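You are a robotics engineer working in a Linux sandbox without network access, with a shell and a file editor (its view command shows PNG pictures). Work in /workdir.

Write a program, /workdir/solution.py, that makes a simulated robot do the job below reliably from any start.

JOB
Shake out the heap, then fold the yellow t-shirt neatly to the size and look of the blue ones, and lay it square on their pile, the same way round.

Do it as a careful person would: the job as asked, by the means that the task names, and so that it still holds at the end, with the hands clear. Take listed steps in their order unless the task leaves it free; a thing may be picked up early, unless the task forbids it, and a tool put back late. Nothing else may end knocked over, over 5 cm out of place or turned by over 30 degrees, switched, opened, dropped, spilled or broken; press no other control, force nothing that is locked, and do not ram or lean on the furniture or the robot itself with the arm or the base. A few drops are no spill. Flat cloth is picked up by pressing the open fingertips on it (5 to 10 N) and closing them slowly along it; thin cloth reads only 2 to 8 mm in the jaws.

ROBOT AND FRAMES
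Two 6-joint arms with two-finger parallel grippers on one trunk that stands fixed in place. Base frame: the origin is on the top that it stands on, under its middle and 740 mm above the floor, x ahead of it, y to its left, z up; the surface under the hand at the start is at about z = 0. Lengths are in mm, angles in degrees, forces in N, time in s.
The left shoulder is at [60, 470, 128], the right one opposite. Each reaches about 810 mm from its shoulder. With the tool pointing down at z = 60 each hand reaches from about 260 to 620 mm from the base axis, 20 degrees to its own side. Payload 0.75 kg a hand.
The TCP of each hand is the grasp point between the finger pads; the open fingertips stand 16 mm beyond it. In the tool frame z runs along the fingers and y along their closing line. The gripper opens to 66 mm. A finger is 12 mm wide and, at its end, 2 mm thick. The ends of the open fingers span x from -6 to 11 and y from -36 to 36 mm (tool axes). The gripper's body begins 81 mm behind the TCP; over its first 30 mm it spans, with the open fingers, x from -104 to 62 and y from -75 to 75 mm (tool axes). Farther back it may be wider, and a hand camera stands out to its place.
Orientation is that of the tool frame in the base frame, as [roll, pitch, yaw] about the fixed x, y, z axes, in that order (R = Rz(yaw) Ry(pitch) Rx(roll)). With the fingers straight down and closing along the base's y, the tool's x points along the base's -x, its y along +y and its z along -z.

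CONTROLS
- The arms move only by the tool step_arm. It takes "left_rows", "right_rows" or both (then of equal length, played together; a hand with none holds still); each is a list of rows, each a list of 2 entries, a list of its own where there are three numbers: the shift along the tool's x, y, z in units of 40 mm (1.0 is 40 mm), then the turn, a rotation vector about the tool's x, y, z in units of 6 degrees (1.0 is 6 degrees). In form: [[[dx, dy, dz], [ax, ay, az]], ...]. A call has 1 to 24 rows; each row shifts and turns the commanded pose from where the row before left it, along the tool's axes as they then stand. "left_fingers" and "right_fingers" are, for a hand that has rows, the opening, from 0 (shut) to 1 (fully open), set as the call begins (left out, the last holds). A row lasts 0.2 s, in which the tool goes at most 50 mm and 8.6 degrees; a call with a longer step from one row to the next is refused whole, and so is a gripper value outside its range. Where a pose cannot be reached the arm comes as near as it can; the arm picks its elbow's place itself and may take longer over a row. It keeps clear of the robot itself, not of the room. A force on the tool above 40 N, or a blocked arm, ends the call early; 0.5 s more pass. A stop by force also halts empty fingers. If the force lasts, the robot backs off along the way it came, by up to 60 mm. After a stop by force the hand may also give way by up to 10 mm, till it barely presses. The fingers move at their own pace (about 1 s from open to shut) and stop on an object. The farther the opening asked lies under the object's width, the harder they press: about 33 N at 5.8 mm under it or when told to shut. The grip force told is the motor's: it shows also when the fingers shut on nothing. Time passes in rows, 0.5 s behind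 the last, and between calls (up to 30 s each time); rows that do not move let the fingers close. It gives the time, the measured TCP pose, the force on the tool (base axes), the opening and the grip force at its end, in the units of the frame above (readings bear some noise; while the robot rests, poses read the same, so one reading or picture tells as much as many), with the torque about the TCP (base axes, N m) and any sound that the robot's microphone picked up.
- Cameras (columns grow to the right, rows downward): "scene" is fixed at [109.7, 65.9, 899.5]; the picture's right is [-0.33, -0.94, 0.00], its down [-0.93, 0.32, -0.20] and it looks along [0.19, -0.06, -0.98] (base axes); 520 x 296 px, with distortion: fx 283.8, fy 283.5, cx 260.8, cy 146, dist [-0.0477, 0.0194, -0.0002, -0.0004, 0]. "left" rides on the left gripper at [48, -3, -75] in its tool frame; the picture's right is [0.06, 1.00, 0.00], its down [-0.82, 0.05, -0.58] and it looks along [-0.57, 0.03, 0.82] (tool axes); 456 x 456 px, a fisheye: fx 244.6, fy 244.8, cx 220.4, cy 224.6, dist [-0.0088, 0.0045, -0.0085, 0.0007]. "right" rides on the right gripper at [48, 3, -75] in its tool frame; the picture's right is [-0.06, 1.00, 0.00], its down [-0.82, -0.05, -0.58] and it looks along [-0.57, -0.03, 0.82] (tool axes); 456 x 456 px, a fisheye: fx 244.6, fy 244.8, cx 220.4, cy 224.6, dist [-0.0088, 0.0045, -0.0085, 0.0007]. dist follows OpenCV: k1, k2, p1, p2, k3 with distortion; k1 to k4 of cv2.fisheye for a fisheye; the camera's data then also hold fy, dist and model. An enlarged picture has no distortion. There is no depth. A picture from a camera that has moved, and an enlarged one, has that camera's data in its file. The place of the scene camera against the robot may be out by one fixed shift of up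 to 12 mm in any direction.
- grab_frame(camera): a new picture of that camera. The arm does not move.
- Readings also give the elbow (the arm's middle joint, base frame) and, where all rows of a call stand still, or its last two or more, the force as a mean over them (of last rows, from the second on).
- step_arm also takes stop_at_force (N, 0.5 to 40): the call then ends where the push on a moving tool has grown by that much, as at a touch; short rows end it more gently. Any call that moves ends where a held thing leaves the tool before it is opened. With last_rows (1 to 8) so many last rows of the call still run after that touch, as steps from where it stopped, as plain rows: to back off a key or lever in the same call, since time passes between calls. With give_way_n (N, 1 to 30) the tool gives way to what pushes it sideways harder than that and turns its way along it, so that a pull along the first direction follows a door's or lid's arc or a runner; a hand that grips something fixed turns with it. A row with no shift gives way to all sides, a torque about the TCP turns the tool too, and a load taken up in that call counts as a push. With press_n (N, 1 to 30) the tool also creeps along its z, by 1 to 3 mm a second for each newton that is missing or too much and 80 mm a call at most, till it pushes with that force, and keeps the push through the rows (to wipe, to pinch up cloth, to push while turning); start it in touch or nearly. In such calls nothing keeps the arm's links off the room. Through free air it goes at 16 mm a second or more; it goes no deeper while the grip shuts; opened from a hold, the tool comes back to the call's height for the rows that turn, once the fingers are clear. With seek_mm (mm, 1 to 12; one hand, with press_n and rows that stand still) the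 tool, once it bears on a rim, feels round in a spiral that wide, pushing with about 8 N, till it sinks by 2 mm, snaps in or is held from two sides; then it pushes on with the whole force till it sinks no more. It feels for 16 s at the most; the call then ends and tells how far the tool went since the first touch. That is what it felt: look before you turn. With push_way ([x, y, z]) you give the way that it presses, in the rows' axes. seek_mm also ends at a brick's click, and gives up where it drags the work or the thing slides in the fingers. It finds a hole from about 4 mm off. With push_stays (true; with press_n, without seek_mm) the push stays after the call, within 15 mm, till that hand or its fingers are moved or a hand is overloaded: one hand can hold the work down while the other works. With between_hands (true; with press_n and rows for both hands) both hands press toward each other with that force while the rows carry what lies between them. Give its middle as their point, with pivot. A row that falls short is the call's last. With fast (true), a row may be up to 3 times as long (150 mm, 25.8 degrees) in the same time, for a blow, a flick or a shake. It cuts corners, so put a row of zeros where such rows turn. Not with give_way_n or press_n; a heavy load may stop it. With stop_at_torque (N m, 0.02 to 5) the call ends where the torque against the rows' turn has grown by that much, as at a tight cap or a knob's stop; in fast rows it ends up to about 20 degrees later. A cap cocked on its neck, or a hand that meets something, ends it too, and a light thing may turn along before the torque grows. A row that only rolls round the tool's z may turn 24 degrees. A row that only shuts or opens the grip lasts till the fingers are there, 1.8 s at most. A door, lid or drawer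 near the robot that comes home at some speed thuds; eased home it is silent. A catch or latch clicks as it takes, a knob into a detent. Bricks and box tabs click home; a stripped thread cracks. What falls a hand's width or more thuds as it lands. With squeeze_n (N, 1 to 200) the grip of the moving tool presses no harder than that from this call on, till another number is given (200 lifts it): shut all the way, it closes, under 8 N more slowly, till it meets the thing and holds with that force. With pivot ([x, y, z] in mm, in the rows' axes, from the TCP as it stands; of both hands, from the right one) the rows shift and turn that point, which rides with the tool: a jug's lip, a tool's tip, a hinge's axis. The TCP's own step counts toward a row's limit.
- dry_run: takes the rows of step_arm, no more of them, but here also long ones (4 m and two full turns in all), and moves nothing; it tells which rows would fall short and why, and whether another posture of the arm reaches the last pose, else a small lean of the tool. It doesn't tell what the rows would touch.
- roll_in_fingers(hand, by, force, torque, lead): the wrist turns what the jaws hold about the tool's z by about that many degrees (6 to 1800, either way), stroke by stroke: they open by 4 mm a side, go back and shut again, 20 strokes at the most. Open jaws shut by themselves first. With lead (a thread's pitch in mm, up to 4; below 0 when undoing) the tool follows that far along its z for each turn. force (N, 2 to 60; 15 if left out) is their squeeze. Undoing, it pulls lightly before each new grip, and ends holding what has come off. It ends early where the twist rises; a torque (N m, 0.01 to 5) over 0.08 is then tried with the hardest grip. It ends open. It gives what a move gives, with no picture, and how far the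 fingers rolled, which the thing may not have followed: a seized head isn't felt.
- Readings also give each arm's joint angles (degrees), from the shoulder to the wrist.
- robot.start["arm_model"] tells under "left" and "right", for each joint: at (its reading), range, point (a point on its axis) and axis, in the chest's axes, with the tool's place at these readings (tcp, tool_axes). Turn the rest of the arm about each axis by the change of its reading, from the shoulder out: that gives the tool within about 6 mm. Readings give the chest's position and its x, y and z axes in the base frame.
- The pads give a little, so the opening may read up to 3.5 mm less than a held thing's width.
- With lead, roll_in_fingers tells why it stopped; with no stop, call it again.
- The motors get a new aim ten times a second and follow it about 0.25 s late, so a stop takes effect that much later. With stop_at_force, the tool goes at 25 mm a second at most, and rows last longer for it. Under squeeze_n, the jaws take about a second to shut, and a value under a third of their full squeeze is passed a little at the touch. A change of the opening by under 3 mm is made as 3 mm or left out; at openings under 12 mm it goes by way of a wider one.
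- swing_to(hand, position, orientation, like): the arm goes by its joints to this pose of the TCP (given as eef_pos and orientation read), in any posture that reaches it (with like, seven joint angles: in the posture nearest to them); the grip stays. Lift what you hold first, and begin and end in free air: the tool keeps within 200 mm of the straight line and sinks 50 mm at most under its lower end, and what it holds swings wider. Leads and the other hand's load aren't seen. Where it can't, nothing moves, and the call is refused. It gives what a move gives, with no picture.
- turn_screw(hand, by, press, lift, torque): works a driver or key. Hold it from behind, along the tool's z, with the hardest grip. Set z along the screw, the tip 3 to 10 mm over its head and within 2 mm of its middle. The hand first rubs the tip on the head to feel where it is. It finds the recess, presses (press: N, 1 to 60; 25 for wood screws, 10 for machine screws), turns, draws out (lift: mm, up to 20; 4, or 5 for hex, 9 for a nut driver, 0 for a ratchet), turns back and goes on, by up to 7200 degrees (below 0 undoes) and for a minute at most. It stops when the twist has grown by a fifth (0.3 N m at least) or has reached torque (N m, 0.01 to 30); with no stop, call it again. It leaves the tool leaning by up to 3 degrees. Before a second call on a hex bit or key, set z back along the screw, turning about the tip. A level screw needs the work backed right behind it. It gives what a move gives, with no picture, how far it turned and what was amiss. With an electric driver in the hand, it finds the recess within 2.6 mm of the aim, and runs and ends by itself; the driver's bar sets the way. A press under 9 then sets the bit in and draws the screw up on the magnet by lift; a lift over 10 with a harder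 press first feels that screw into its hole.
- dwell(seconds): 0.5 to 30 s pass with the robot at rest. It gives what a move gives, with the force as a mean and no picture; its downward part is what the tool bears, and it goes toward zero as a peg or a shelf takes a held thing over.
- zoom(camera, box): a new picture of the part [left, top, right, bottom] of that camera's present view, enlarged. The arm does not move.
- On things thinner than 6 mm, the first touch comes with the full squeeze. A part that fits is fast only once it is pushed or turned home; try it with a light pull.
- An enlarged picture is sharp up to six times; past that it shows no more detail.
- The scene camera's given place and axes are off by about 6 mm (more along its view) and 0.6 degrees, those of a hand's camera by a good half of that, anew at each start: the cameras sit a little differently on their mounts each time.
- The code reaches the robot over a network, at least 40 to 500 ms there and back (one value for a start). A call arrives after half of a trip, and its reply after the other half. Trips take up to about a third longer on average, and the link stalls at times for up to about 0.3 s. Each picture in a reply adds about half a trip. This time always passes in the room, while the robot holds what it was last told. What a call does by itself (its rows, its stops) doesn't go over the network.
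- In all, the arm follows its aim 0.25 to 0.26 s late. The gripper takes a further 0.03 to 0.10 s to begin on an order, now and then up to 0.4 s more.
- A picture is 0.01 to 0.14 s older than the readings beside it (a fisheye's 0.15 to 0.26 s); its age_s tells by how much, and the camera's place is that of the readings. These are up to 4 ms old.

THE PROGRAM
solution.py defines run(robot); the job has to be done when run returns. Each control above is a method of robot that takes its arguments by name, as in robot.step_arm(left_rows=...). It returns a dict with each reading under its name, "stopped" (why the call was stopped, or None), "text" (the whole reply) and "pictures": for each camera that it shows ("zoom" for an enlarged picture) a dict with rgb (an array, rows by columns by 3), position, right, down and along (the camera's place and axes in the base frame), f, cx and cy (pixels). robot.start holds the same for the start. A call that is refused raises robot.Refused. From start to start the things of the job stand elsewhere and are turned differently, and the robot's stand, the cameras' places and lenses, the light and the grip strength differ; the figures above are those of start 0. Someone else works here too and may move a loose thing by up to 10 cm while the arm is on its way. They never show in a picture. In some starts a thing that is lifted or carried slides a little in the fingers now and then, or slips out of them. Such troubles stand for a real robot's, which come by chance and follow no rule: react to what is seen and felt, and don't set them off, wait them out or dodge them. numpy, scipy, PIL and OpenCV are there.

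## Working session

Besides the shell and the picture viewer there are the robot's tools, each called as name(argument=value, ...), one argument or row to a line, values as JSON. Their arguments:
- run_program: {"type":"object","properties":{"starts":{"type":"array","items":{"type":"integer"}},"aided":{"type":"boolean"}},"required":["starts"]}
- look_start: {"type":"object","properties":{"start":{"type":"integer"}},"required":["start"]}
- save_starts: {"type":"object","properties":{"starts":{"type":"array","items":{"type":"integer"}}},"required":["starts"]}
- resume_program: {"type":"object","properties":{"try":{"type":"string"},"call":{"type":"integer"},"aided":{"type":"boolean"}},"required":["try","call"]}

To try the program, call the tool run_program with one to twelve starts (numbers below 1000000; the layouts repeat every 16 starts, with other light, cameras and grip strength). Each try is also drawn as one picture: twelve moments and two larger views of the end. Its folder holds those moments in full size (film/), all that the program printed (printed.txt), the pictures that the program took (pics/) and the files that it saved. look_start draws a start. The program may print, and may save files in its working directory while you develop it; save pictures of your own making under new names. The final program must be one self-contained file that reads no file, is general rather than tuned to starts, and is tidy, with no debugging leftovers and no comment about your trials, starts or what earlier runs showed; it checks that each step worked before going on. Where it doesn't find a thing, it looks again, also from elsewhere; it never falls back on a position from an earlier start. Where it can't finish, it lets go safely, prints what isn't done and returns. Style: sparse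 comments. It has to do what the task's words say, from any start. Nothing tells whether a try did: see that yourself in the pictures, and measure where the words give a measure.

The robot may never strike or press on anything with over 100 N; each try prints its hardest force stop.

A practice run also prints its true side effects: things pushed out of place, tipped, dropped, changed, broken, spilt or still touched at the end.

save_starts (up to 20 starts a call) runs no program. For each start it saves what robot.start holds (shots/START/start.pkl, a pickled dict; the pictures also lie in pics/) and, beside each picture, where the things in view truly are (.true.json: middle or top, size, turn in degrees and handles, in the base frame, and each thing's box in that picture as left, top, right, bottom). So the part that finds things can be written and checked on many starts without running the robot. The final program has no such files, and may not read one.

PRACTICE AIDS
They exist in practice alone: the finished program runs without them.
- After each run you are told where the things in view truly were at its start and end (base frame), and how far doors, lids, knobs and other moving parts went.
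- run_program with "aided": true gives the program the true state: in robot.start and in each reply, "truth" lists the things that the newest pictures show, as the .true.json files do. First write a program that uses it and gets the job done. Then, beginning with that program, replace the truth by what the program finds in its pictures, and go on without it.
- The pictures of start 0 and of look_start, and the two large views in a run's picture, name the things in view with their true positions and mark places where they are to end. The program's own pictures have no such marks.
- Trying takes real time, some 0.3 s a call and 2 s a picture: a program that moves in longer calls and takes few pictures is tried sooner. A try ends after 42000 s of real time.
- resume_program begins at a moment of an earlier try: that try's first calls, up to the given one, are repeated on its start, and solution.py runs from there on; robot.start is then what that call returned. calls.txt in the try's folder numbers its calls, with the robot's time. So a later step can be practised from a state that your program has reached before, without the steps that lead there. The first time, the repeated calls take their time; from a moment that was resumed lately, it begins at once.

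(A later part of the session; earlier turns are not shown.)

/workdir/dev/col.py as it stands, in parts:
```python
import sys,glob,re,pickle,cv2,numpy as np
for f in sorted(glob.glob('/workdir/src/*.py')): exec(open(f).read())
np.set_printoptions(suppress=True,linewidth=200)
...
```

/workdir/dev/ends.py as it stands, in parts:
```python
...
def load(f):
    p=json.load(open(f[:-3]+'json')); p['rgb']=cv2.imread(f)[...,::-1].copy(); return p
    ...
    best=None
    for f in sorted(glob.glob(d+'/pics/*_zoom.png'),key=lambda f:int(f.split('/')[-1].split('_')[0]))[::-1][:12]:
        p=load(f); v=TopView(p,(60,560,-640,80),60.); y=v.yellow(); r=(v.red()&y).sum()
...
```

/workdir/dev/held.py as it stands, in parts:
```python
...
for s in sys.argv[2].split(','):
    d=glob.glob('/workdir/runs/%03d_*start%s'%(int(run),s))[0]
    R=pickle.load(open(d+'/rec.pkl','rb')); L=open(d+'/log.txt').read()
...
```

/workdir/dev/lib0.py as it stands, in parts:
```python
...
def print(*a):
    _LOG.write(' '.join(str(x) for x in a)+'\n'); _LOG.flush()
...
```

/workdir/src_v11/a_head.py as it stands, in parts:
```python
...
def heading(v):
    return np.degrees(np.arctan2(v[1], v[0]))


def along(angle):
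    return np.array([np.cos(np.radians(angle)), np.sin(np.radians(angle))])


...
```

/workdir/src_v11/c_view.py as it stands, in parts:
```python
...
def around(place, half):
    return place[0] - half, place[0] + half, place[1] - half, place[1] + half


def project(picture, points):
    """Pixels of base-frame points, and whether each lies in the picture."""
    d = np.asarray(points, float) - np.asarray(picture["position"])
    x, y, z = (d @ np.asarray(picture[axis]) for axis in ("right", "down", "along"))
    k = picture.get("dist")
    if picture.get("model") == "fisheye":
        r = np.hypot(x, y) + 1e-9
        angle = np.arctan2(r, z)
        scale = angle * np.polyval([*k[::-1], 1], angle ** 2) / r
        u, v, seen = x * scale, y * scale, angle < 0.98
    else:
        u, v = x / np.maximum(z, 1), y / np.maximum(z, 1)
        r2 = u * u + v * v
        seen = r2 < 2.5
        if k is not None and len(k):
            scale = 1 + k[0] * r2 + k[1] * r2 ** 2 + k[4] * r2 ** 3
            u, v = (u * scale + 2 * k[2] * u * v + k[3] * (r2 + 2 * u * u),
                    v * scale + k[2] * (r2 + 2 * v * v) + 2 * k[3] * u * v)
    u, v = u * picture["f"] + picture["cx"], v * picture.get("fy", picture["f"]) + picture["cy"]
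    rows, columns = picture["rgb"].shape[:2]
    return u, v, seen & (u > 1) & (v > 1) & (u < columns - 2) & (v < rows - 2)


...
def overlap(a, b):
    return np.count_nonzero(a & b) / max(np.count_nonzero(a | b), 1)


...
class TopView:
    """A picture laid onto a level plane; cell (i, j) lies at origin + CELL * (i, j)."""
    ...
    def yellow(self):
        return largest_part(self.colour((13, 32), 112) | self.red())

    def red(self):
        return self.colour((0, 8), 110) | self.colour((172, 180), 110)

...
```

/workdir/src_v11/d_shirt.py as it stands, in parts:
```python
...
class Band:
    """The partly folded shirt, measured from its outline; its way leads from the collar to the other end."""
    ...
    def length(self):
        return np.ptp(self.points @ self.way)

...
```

View /workdir/runs/052_start206/film.png

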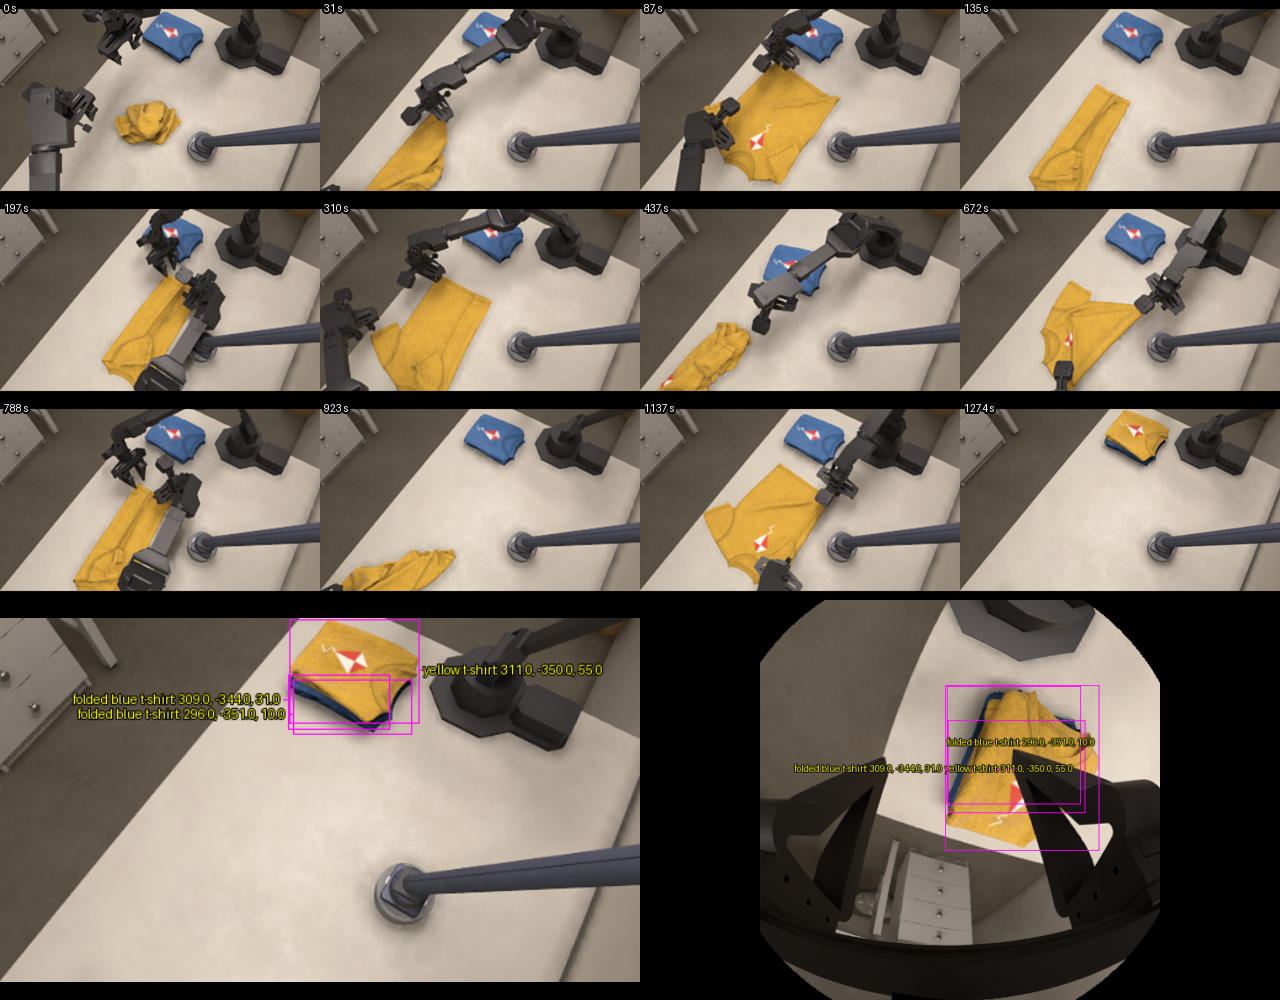

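```bash
cd /workdir; cat > dev/last.py <<'E'
import sys,glob,cv2,numpy as np
ims=[]
for d in sorted(glob.glob('/workdir/runs/%03d_*'%int(sys.argv[1])),key=lambda d:int(d.split('start')[-1])):
    im=cv2.imread(sorted(glob.glob(d+'/film/*.png'))[-1]); h=cv2.cvtColor(im,cv2.COLOR_BGR2HSV); y=(h[...,0]>13)&(h[...,0]<32)&(h[...,1]>130)
    r,c=np.median(np.argwhere(y),0).astype(int); im=np.pad(im,((90,90),(90,90),(0,0)))[r+5:r+175,c-5:c+185]
    im=cv2.resize(im,None,fx=2.5,fy=2.5,interpolation=cv2.INTER_CUBIC); cv2.putText(im,d.split('start')[-1],(3,415),0,0.7,(0,0,255),2); ims.append(im)
while len(ims)%4: ims.append(ims[0]*0)
cv2.imwrite('/workdir/tmp/m.png',np.vstack([np.hstack(ims[i:i+4]) for i in range(0,len(ims),4)]))
E
python3 dev/last.py 52
cat > dev/zooms.py <<'E'
import sys,glob,json,cv2,numpy as np
for f in sorted(glob.glob('/workdir/src/*.py')): exec(open(f).read())
d=glob.glob('/workdir/runs/%03d_*start%s'%(int(sys.argv[1]),sys.argv[2]))[0]; a,b=map(int,sys.argv[3:5]); k=float(sys.argv[5]) if len(sys.argv)>5 else 0.5
ims=[]; last=None
for f in sorted(glob.glob(d+'/pics/*_zoom.png'),key=lambda f:int(f.split('/')[-1].split('_')[0])):
    n=int(f.split('/')[-1].split('_')[0])
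    if not a<=n<=b: continue
    p=json.load(open(f[:-3]+'json')); p['rgb']=cv2.imread(f)[...,::-1].copy(); v=TopView(p,(-20,580,-380,500),4.); y=v.yellow()
    if y.sum()<3000 or (last is not None and overlap(y&last[1],last[0]&v.seen)>0.93): continue
    last=(y,v.seen); im=cv2.resize(np.ascontiguousarray(v.rgb[::-1,::-1,::-1]),None,fx=k,fy=k,interpolation=cv2.INTER_AREA); cv2.putText(im,str(n),(3,14),0,0.5,(0,0,255),1); ims.append(im)
c=int(1990/ims[0].shape[1])
while len(ims)%c: ims.append(ims[0]*0)
cv2.imwrite('/workdir/tmp/n.png',np.vstack([np.hstack(ims[i:i+c]) for i in range(0,len(ims),c)]))
E
python3 dev/zooms.py 52 193 0 999
```

```text
(no output)
```

View /workdir/tmp/m.png

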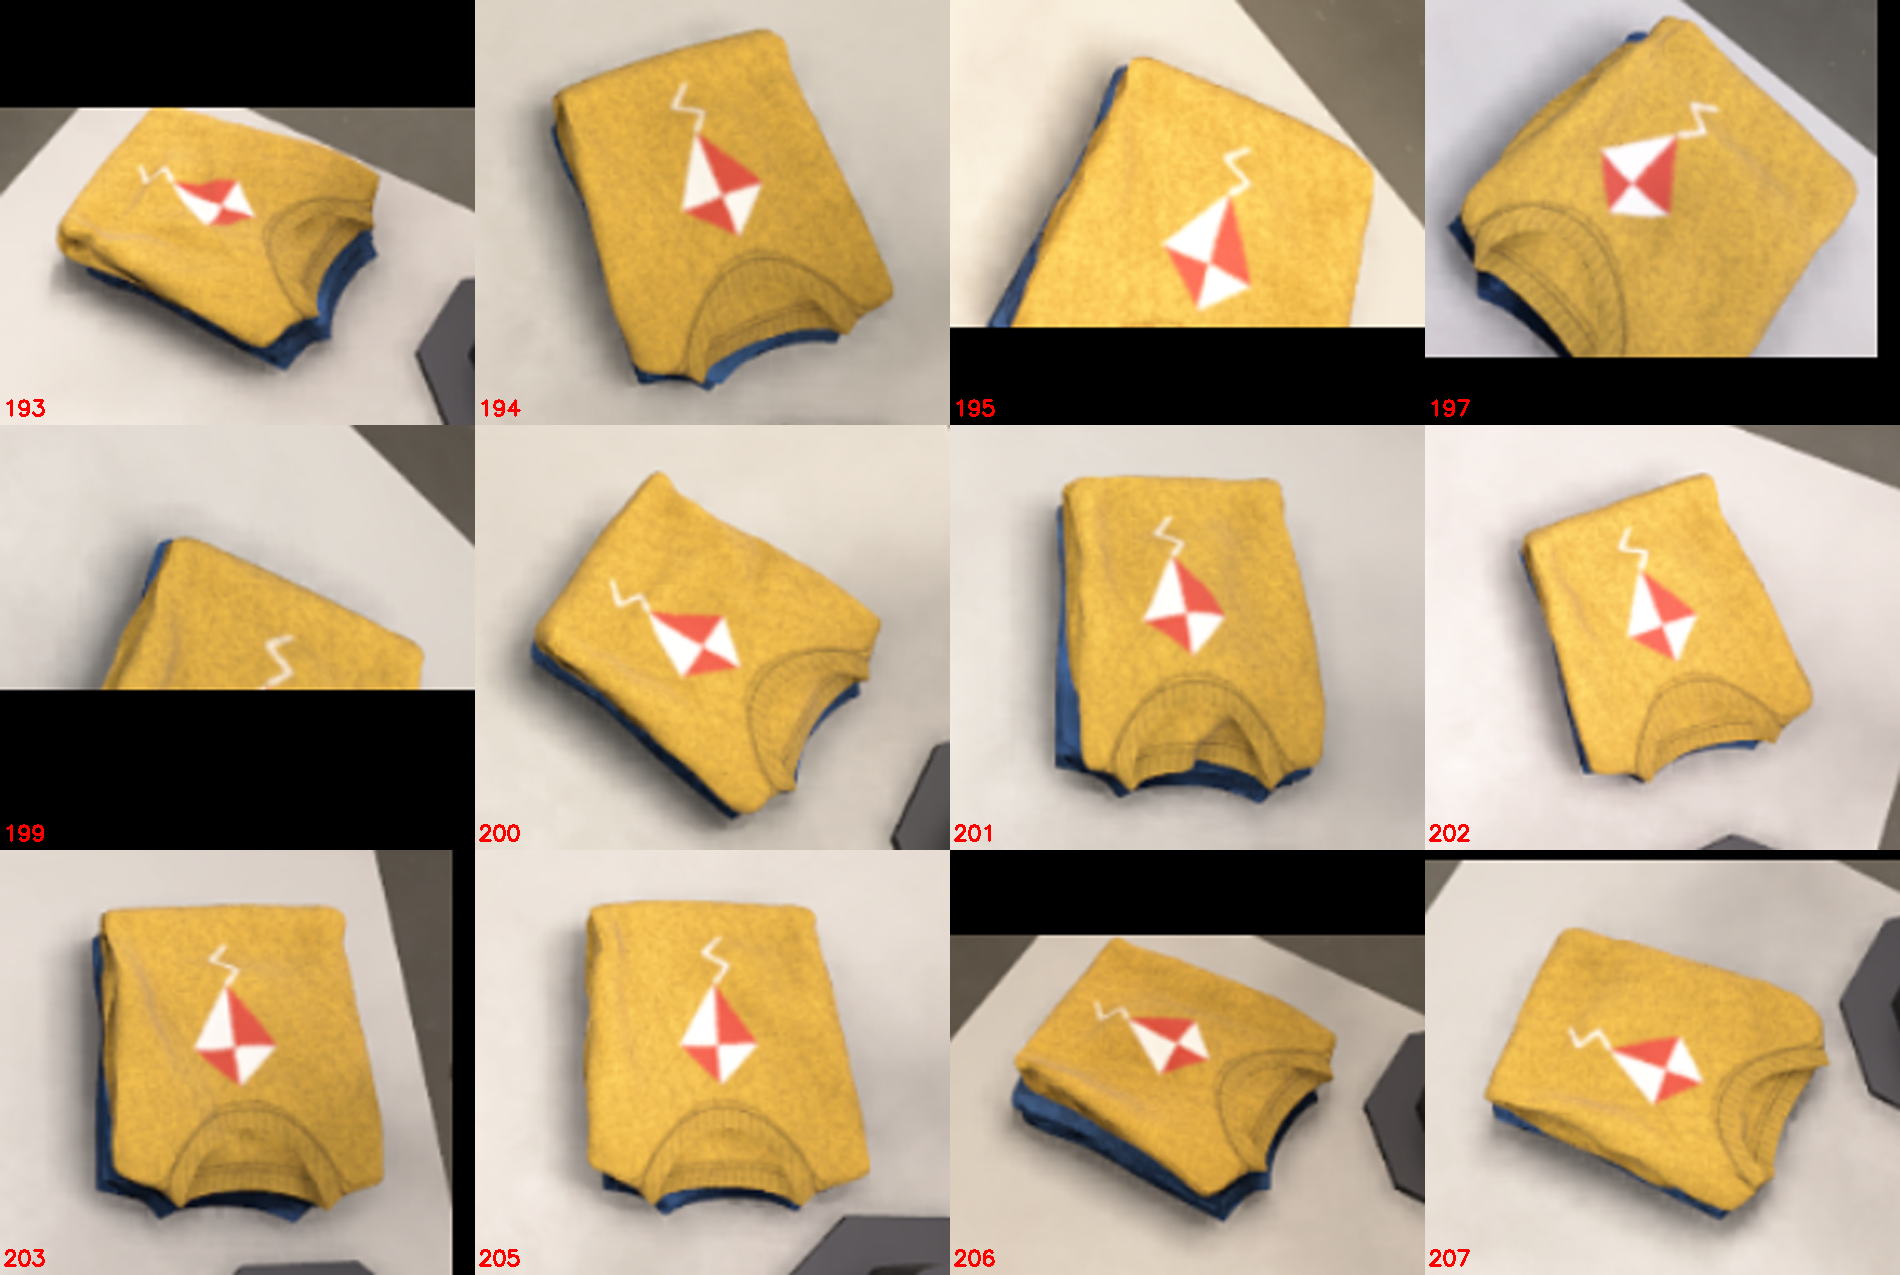

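View /workdir/tmp/n.png

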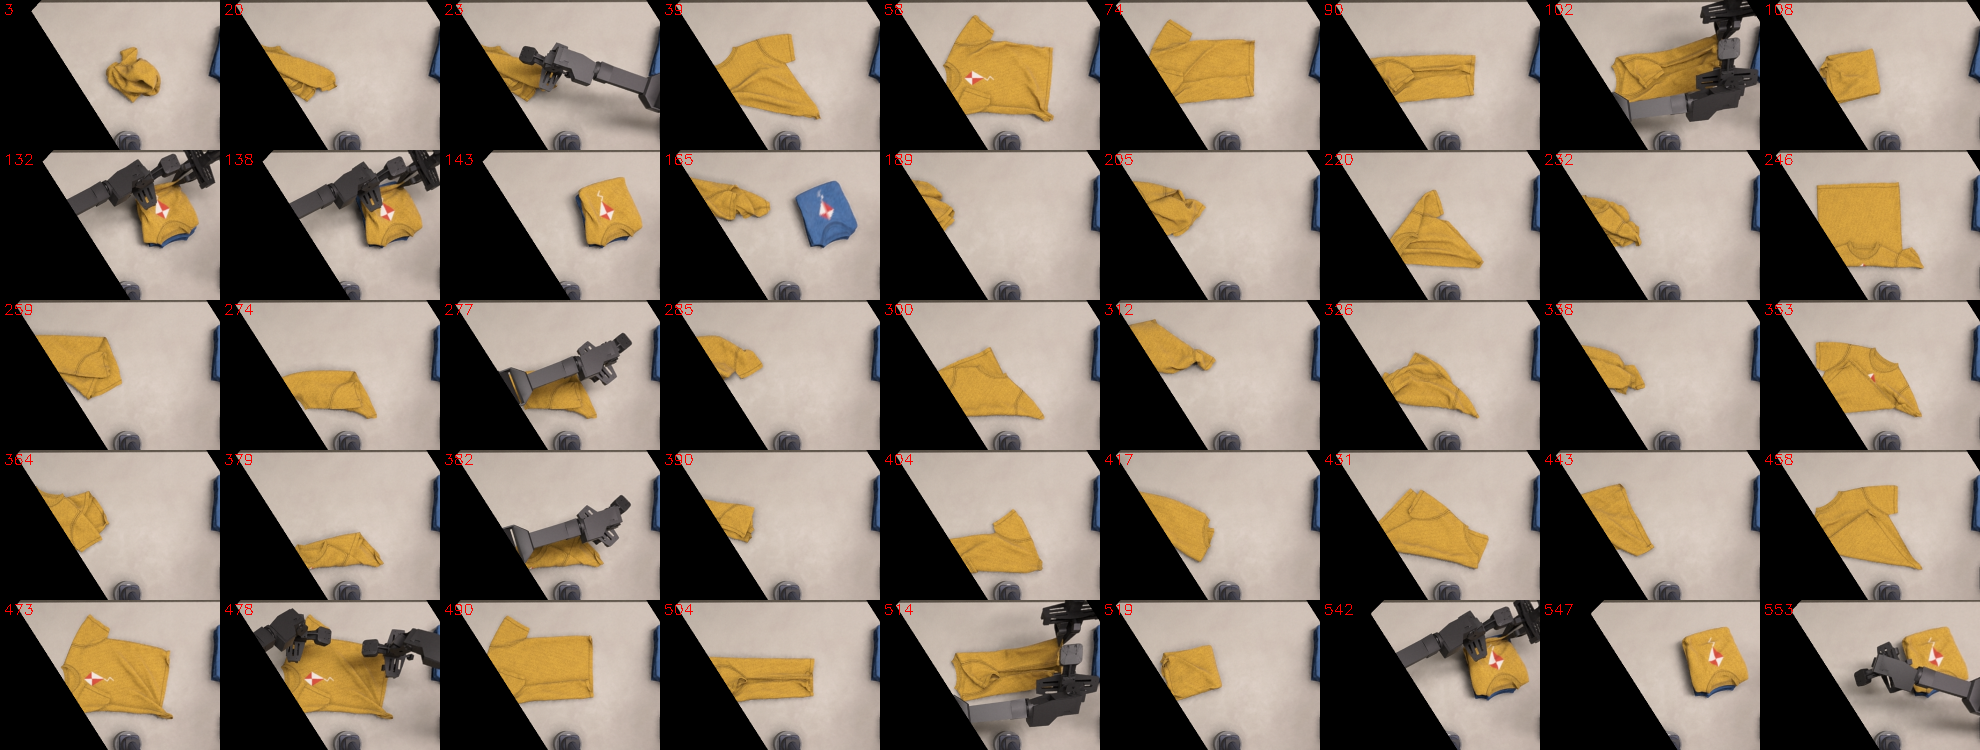

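```bash
cd /workdir; python3 dev/zooms.py 52 206 0 999 0.5; grep -n -i -E "reach|stop" runs/052_start206/calls.txt | cut -c1-250 | head; head -5 runs/052_start206/calls.txt | cut -c1-300
```

```text
1 0.1 s grab_frame
2 2.5 s step_arm
3 2.7 s zoom
4 2.9 s zoom
5 6.5 s step_arm
```

View /workdir/tmp/n.png

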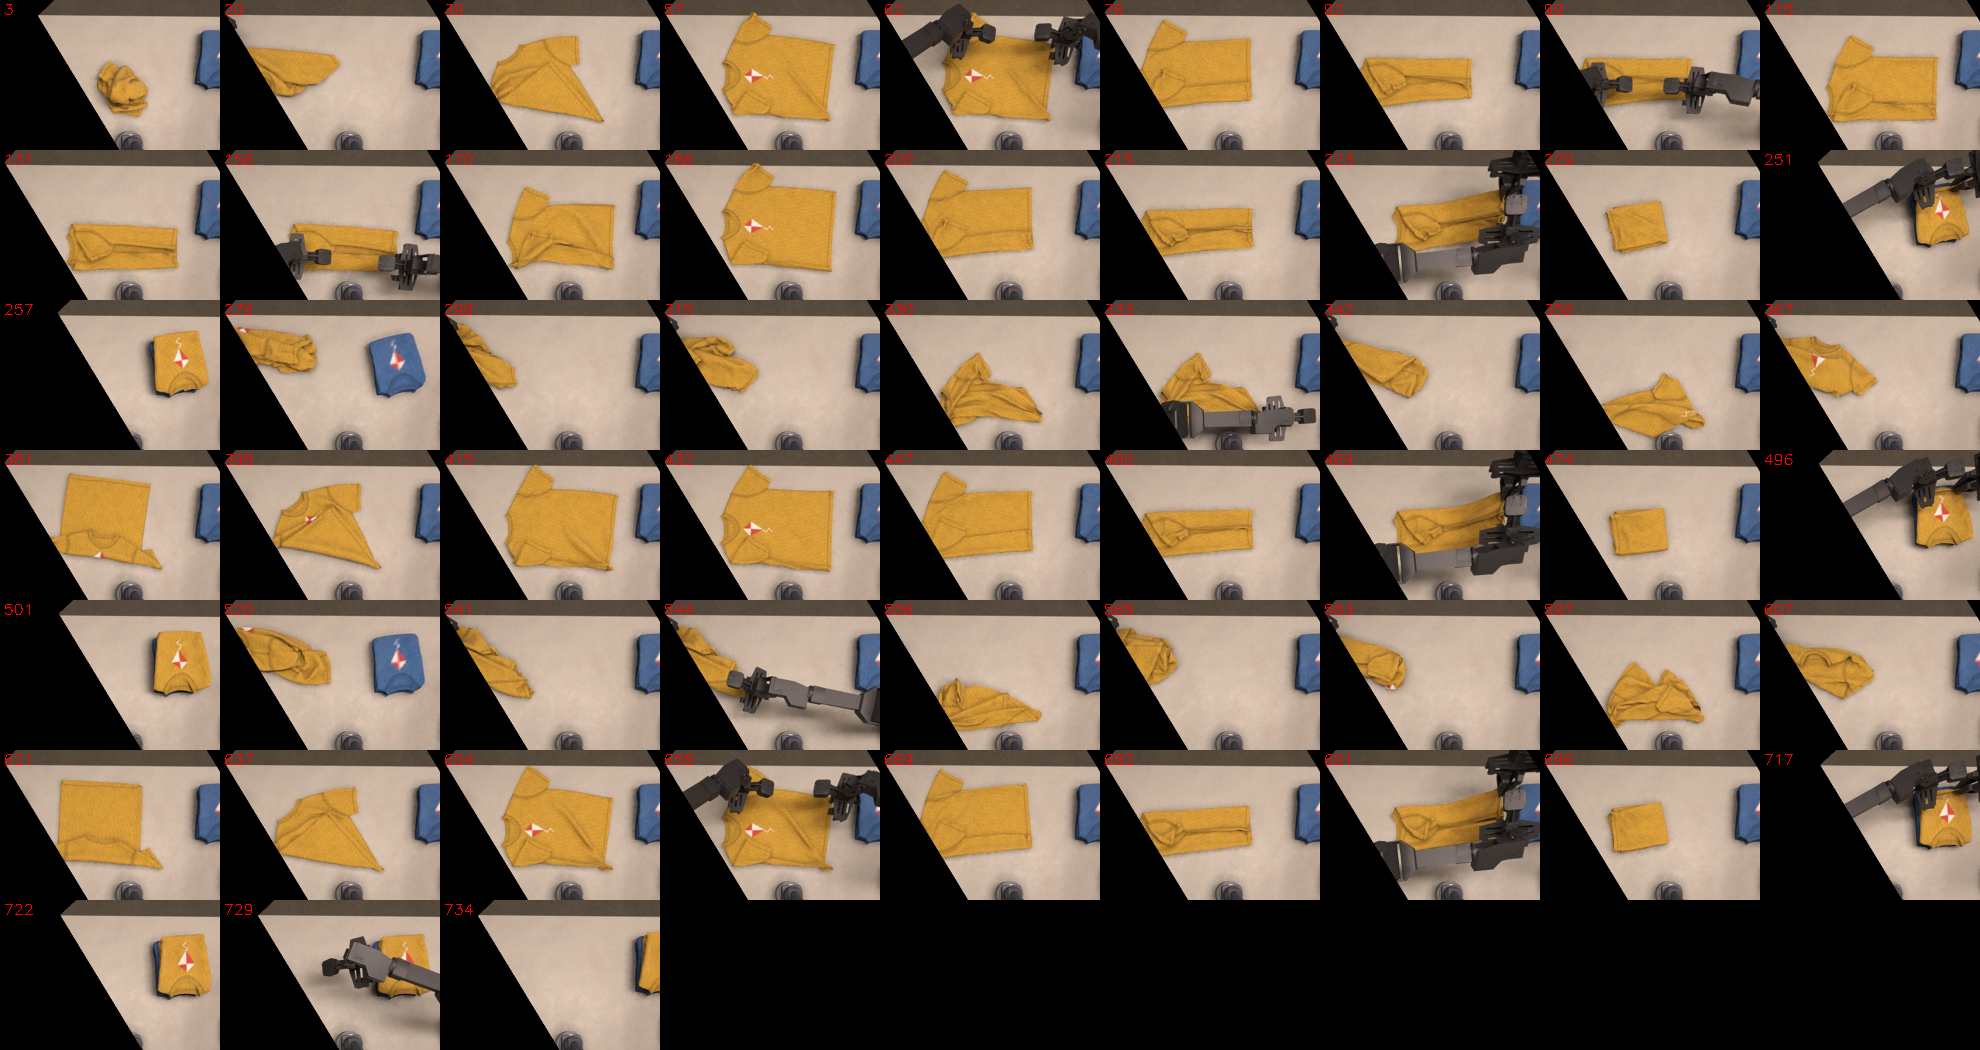

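```bash
cd /workdir; cat > dev/par.py <<'E'
import sys,glob,json,cv2,numpy as np
for f in sorted(glob.glob('/workdir/src/*.py')): exec(open(f).read())
def load(f):
    p=json.load(open(f[:-3]+'json')); p['rgb']=cv2.imread(f)[...,::-1].copy(); return p
ims=[];A=[]
for run in sys.argv[1:]:
 for d in sorted(glob.glob('/workdir/runs/%03d_*'%int(run)),key=lambda d:int(d.split('start')[-1])):
    fs=sorted(glob.glob(d+'/pics/*.png'),key=lambda f:int(f.split('/')[-1].split('_')[0]))
    for a,b in zip(fs,fs[1:]):
        if not (a.endswith('zoom.png') and b.endswith('right.png')): continue
        if json.load(open(b[:-3]+'json'))['position'][2]<400: continue
        p,q=load(a),load(b); v=TopView(p,(60,560,-440,80),60.); y=v.yellow()
        if y.sum()*4<30000 or (v.red()&y).sum()<40: continue
        c=v.places[y].mean(0); B=Band(v.places[y],np.array([1.,0])); w=TopView(q,around(c,220),60.); C=Band(w.places[w.yellow()],np.array([1.,0]))
        t=(c-v.camera[:2])/(v.camera[2]-60); side=along(heading(B.way)+90)
        wid=lambda B:np.ptp(B.points@along(heading(B.way)+90))
        A.append([int(d.split('start')[-1]),t@B.way*100,t@side*100,B.length(),wid(B),C.length(),wid(C)])
        if run=='52':
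            v=TopView(p,around(c,150),60.); w=TopView(q,around(C.points.mean(0),150),60.)
            im=cv2.resize(np.hstack([v.rgb[::-1,::-1,::-1][:150,:150],w.rgb[::-1,::-1,::-1][:150,:150]]),None,fx=1.6,fy=1.6); cv2.putText(im,str(np.round(A[-1]).astype(int)),(3,14),0,0.5,(0,0,255),1); ims.append(im)
A=np.array(A); print('start tanx tany sceneL sceneW handL handW'); print(A[np.argsort(abs(A[:,2]))].round().astype(int))
while len(ims)%4: ims.append(ims[0]*0)
cv2.imwrite('/workdir/tmp/m.png',np.vstack([np.hstack(ims[i:i+4]) for i in range(0,len(ims),4)]))
E
python3 dev/par.py 50 51 52
```

```text
start tanx tany sceneL sceneW handL handW
[[199  26   4 211 181 221 182]
 [195  32  -5 229 193 230 191]
 [178  29 -10 226 189 219 187]
 [197  43 -11 236 186 227 181]
 [194  20 -12 223 185 222 190]
 [202  25 -12 223 195 214 192]
 [175  31 -16 248 224 233 212]
 [205  28 -16 235 204 228 202]
 [201  38 -17 234 170 220 167]
 [175  27 -18 244 210 228 202]
 [170  51 -18 243 211 220 197]
 [175  29 -18 243 220 233 207]
 [180  25 -21 229 192 224 192]
 [162  34 -21 232 199 226 198]
 [201  36 -22 231 199 217 192]
 [188  51 -22 240 204 221 196]
 [170  48 -22 244 196 223 193]
 [168  17 -25 236 193 228 190]
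 [183  22 -25 225 203 225 208]
 [187  25 -27 232 193 221 180]
 [207  21 -28 233 184 230 183]
 [187  25 -29 239 198 230 193]
 [181  30 -29 226 215 221 207]
 [181  29 -29 228 188 224 182]
 [176  23 -33 236 209 224 195]
 [182  18 -35 233 201 226 189]
 [179  25 -35 232 185 222 176]
 [203  30 -35 231 191 223 188]
 [200  28 -36 226 191 221 181]
 [176  20 -36 227 193 217 180]
 [160  38 -38 236 188 228 185]
 [191  31 -39 230 202 225 194]
 [169  33 -40 238 187 228 182]
 [166  27 -41 235 203 222 189]
 [173  25 -42 227 194 218 184]
 [174  23 -47 227 188 211 177]
 [193  19 -53 233 218 229 209]
 [161  31 -53 229 195 223 192]
 [206  31 -53 236 217 221 193]
 [206  28 -54 231 203 212 177]
 [206  29 -55 232 201 217 186]
 [193  15 -56 235 212 225 204]]
```

View /workdir/tmp/m.png

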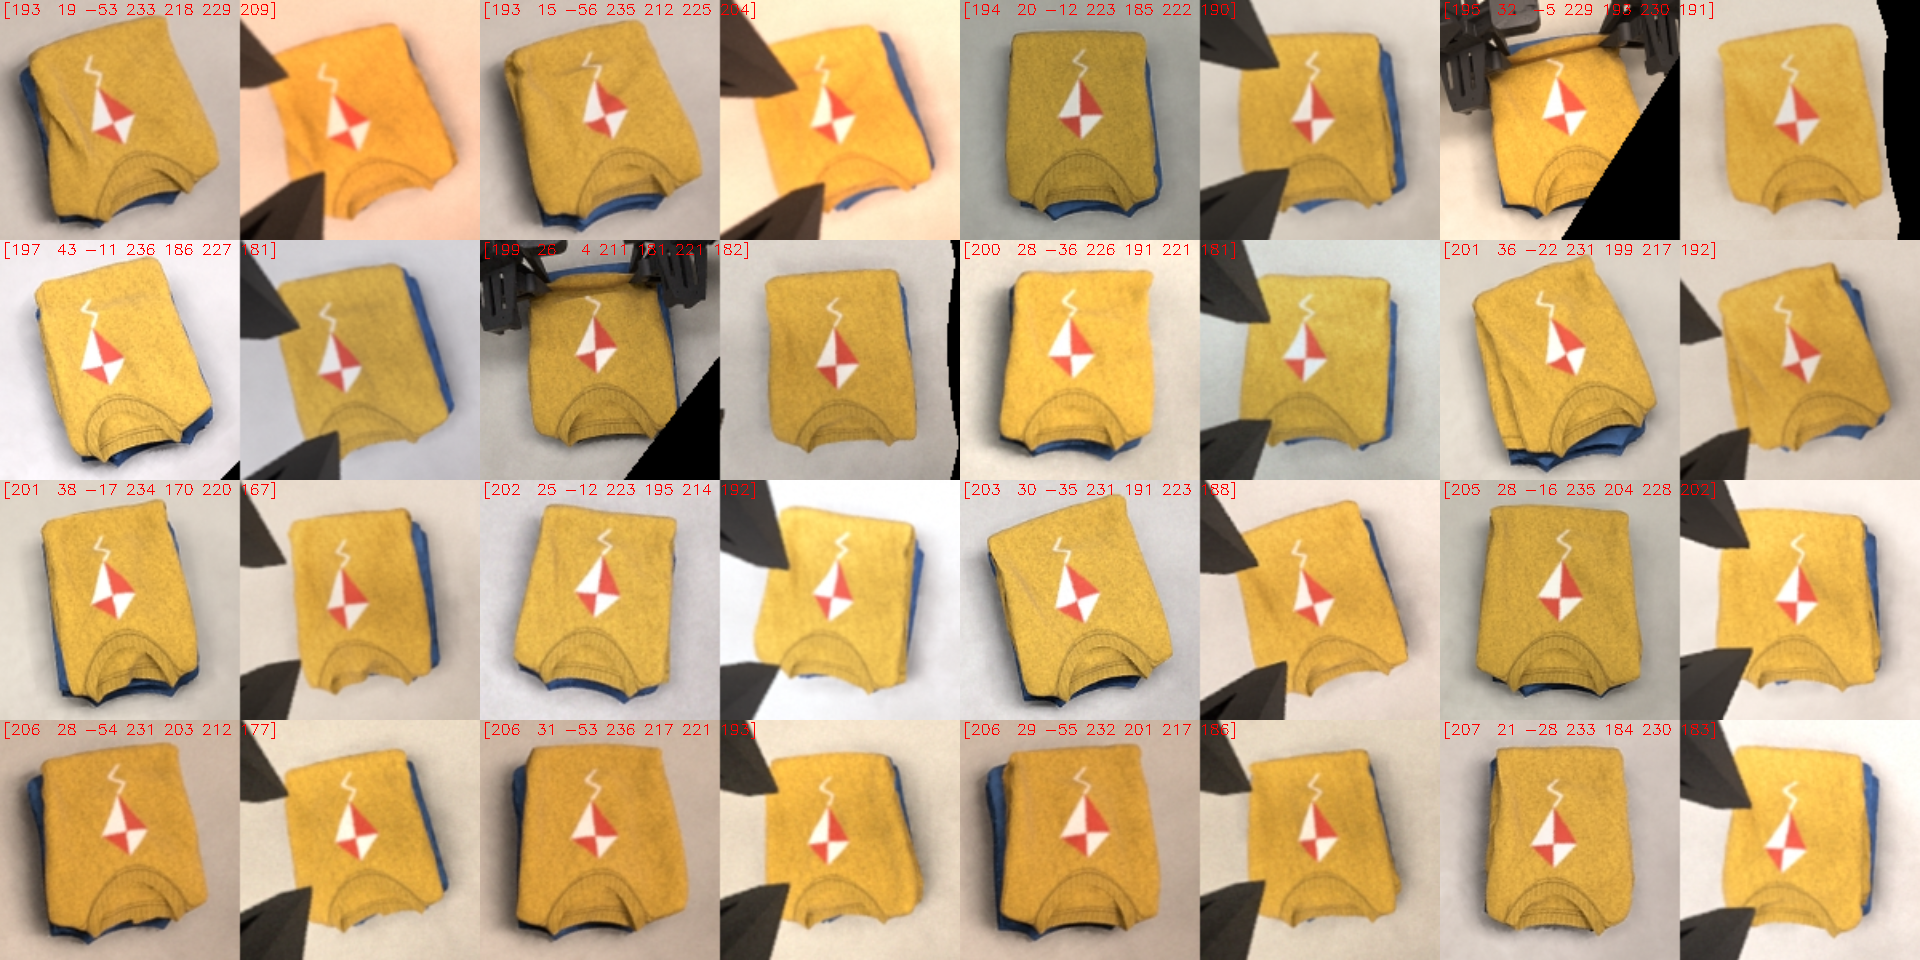

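```bash
cd /workdir; cat > dev/hmask.py <<'E'
import sys,glob,json,cv2,numpy as np
for f in sorted(glob.glob('/workdir/src/*.py')): exec(open(f).read())
def load(f):
    p=json.load(open(f[:-3]+'json')); p['rgb']=cv2.imread(f)[...,::-1].copy(); return p
ims=[];A=[];seen=set()
for run in sys.argv[1:]:
 for d in sorted(glob.glob('/workdir/runs/%03d_*'%int(run)),key=lambda d:int(d.split('start')[-1])):
    s=int(d.split('start')[-1])
    for b in sorted(glob.glob(d+'/pics/*right.png'),key=lambda f:int(f.split('/')[-1].split('_')[0])):
        pos=json.load(open(b[:-3]+'json'))['position']
        if pos[2]<400 or s in seen: continue
        w=TopView(load(b),around(pos,260),52.); y=w.yellow()
        if not 30000<y.sum()*4<50000 or int(b.split('/')[-1].split('_')[0])<80: continue
        seen.add(s); w=TopView(load(b),around(w.places[y].mean(0),150),52.); y=w.yellow(); r=w.red()&y
        H=cv2.cvtColor(cv2.GaussianBlur(w.rgb,(3,3),0),cv2.COLOR_RGB2HSV); D=ndimage.distance_transform_edt(y); rim=(D>2)&(D<8); O=ndimage.distance_transform_edt(~y); out=(O>4)&(O<12)&(H[...,2]>110)&(H[...,0]<40)
        A.append([s,r.sum(),*np.percentile(H[rim][:,1],(3,50)),*np.percentile(H[rim][:,0],(3,97)),np.percentile(H[out][:,1],97) if out.any() else 0])
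        im=w.rgb.copy(); im[y&(D<1.1)]=(0,160,0); im[r]=(120,0,120); im=cv2.resize(np.ascontiguousarray(im[::-1,::-1,::-1][:150,:150]),None,fx=1.3,fy=1.3); cv2.putText(im,str(s),(3,14),0,0.5,(0,0,255),1); ims.append(im)
A=np.array(A); print('start red sat3 sat50 hue3 hue97 outsat'); print(A[np.argsort(A[:,2])].round().astype(int)[:14]); print(A.min(0),A.max(0))
while len(ims)%10: ims.append(ims[0]*0)
cv2.imwrite('/workdir/tmp/m.png',np.vstack([np.hstack(ims[i:i+10]) for i in range(0,len(ims),10)]))
E
python3 dev/hmask.py 52 51 50 48 47 46 45 44 43 42 41 40
```

```text
start red sat3 sat50 hue3 hue97 outsat
[[166 139 132 155  20  29  37]
 [202 151 137 157  20  24   8]
 [148 180 139 155  20  23  10]
 [175 178 141 160  20  24  27]
 [118 190 142 157  19  24  16]
 [157 173 143 160  20  26  19]
 [173 195 143 157  19  22  22]
 [200 166 144 159  21  24  17]
 [146 214 144 159  21  22   9]
 [143 180 145 161  20  23  27]
 [160 201 146 163  19  21  25]
 [197 193 146 159  20  21  11]
 [170 155 149 159  22  23   0]
 [188 195 150 163  21  22  13]]
[ 84. 134. 132. 155.  15.  18.   0.] [207. 262. 167. 187.  22.  29.  85.]
```

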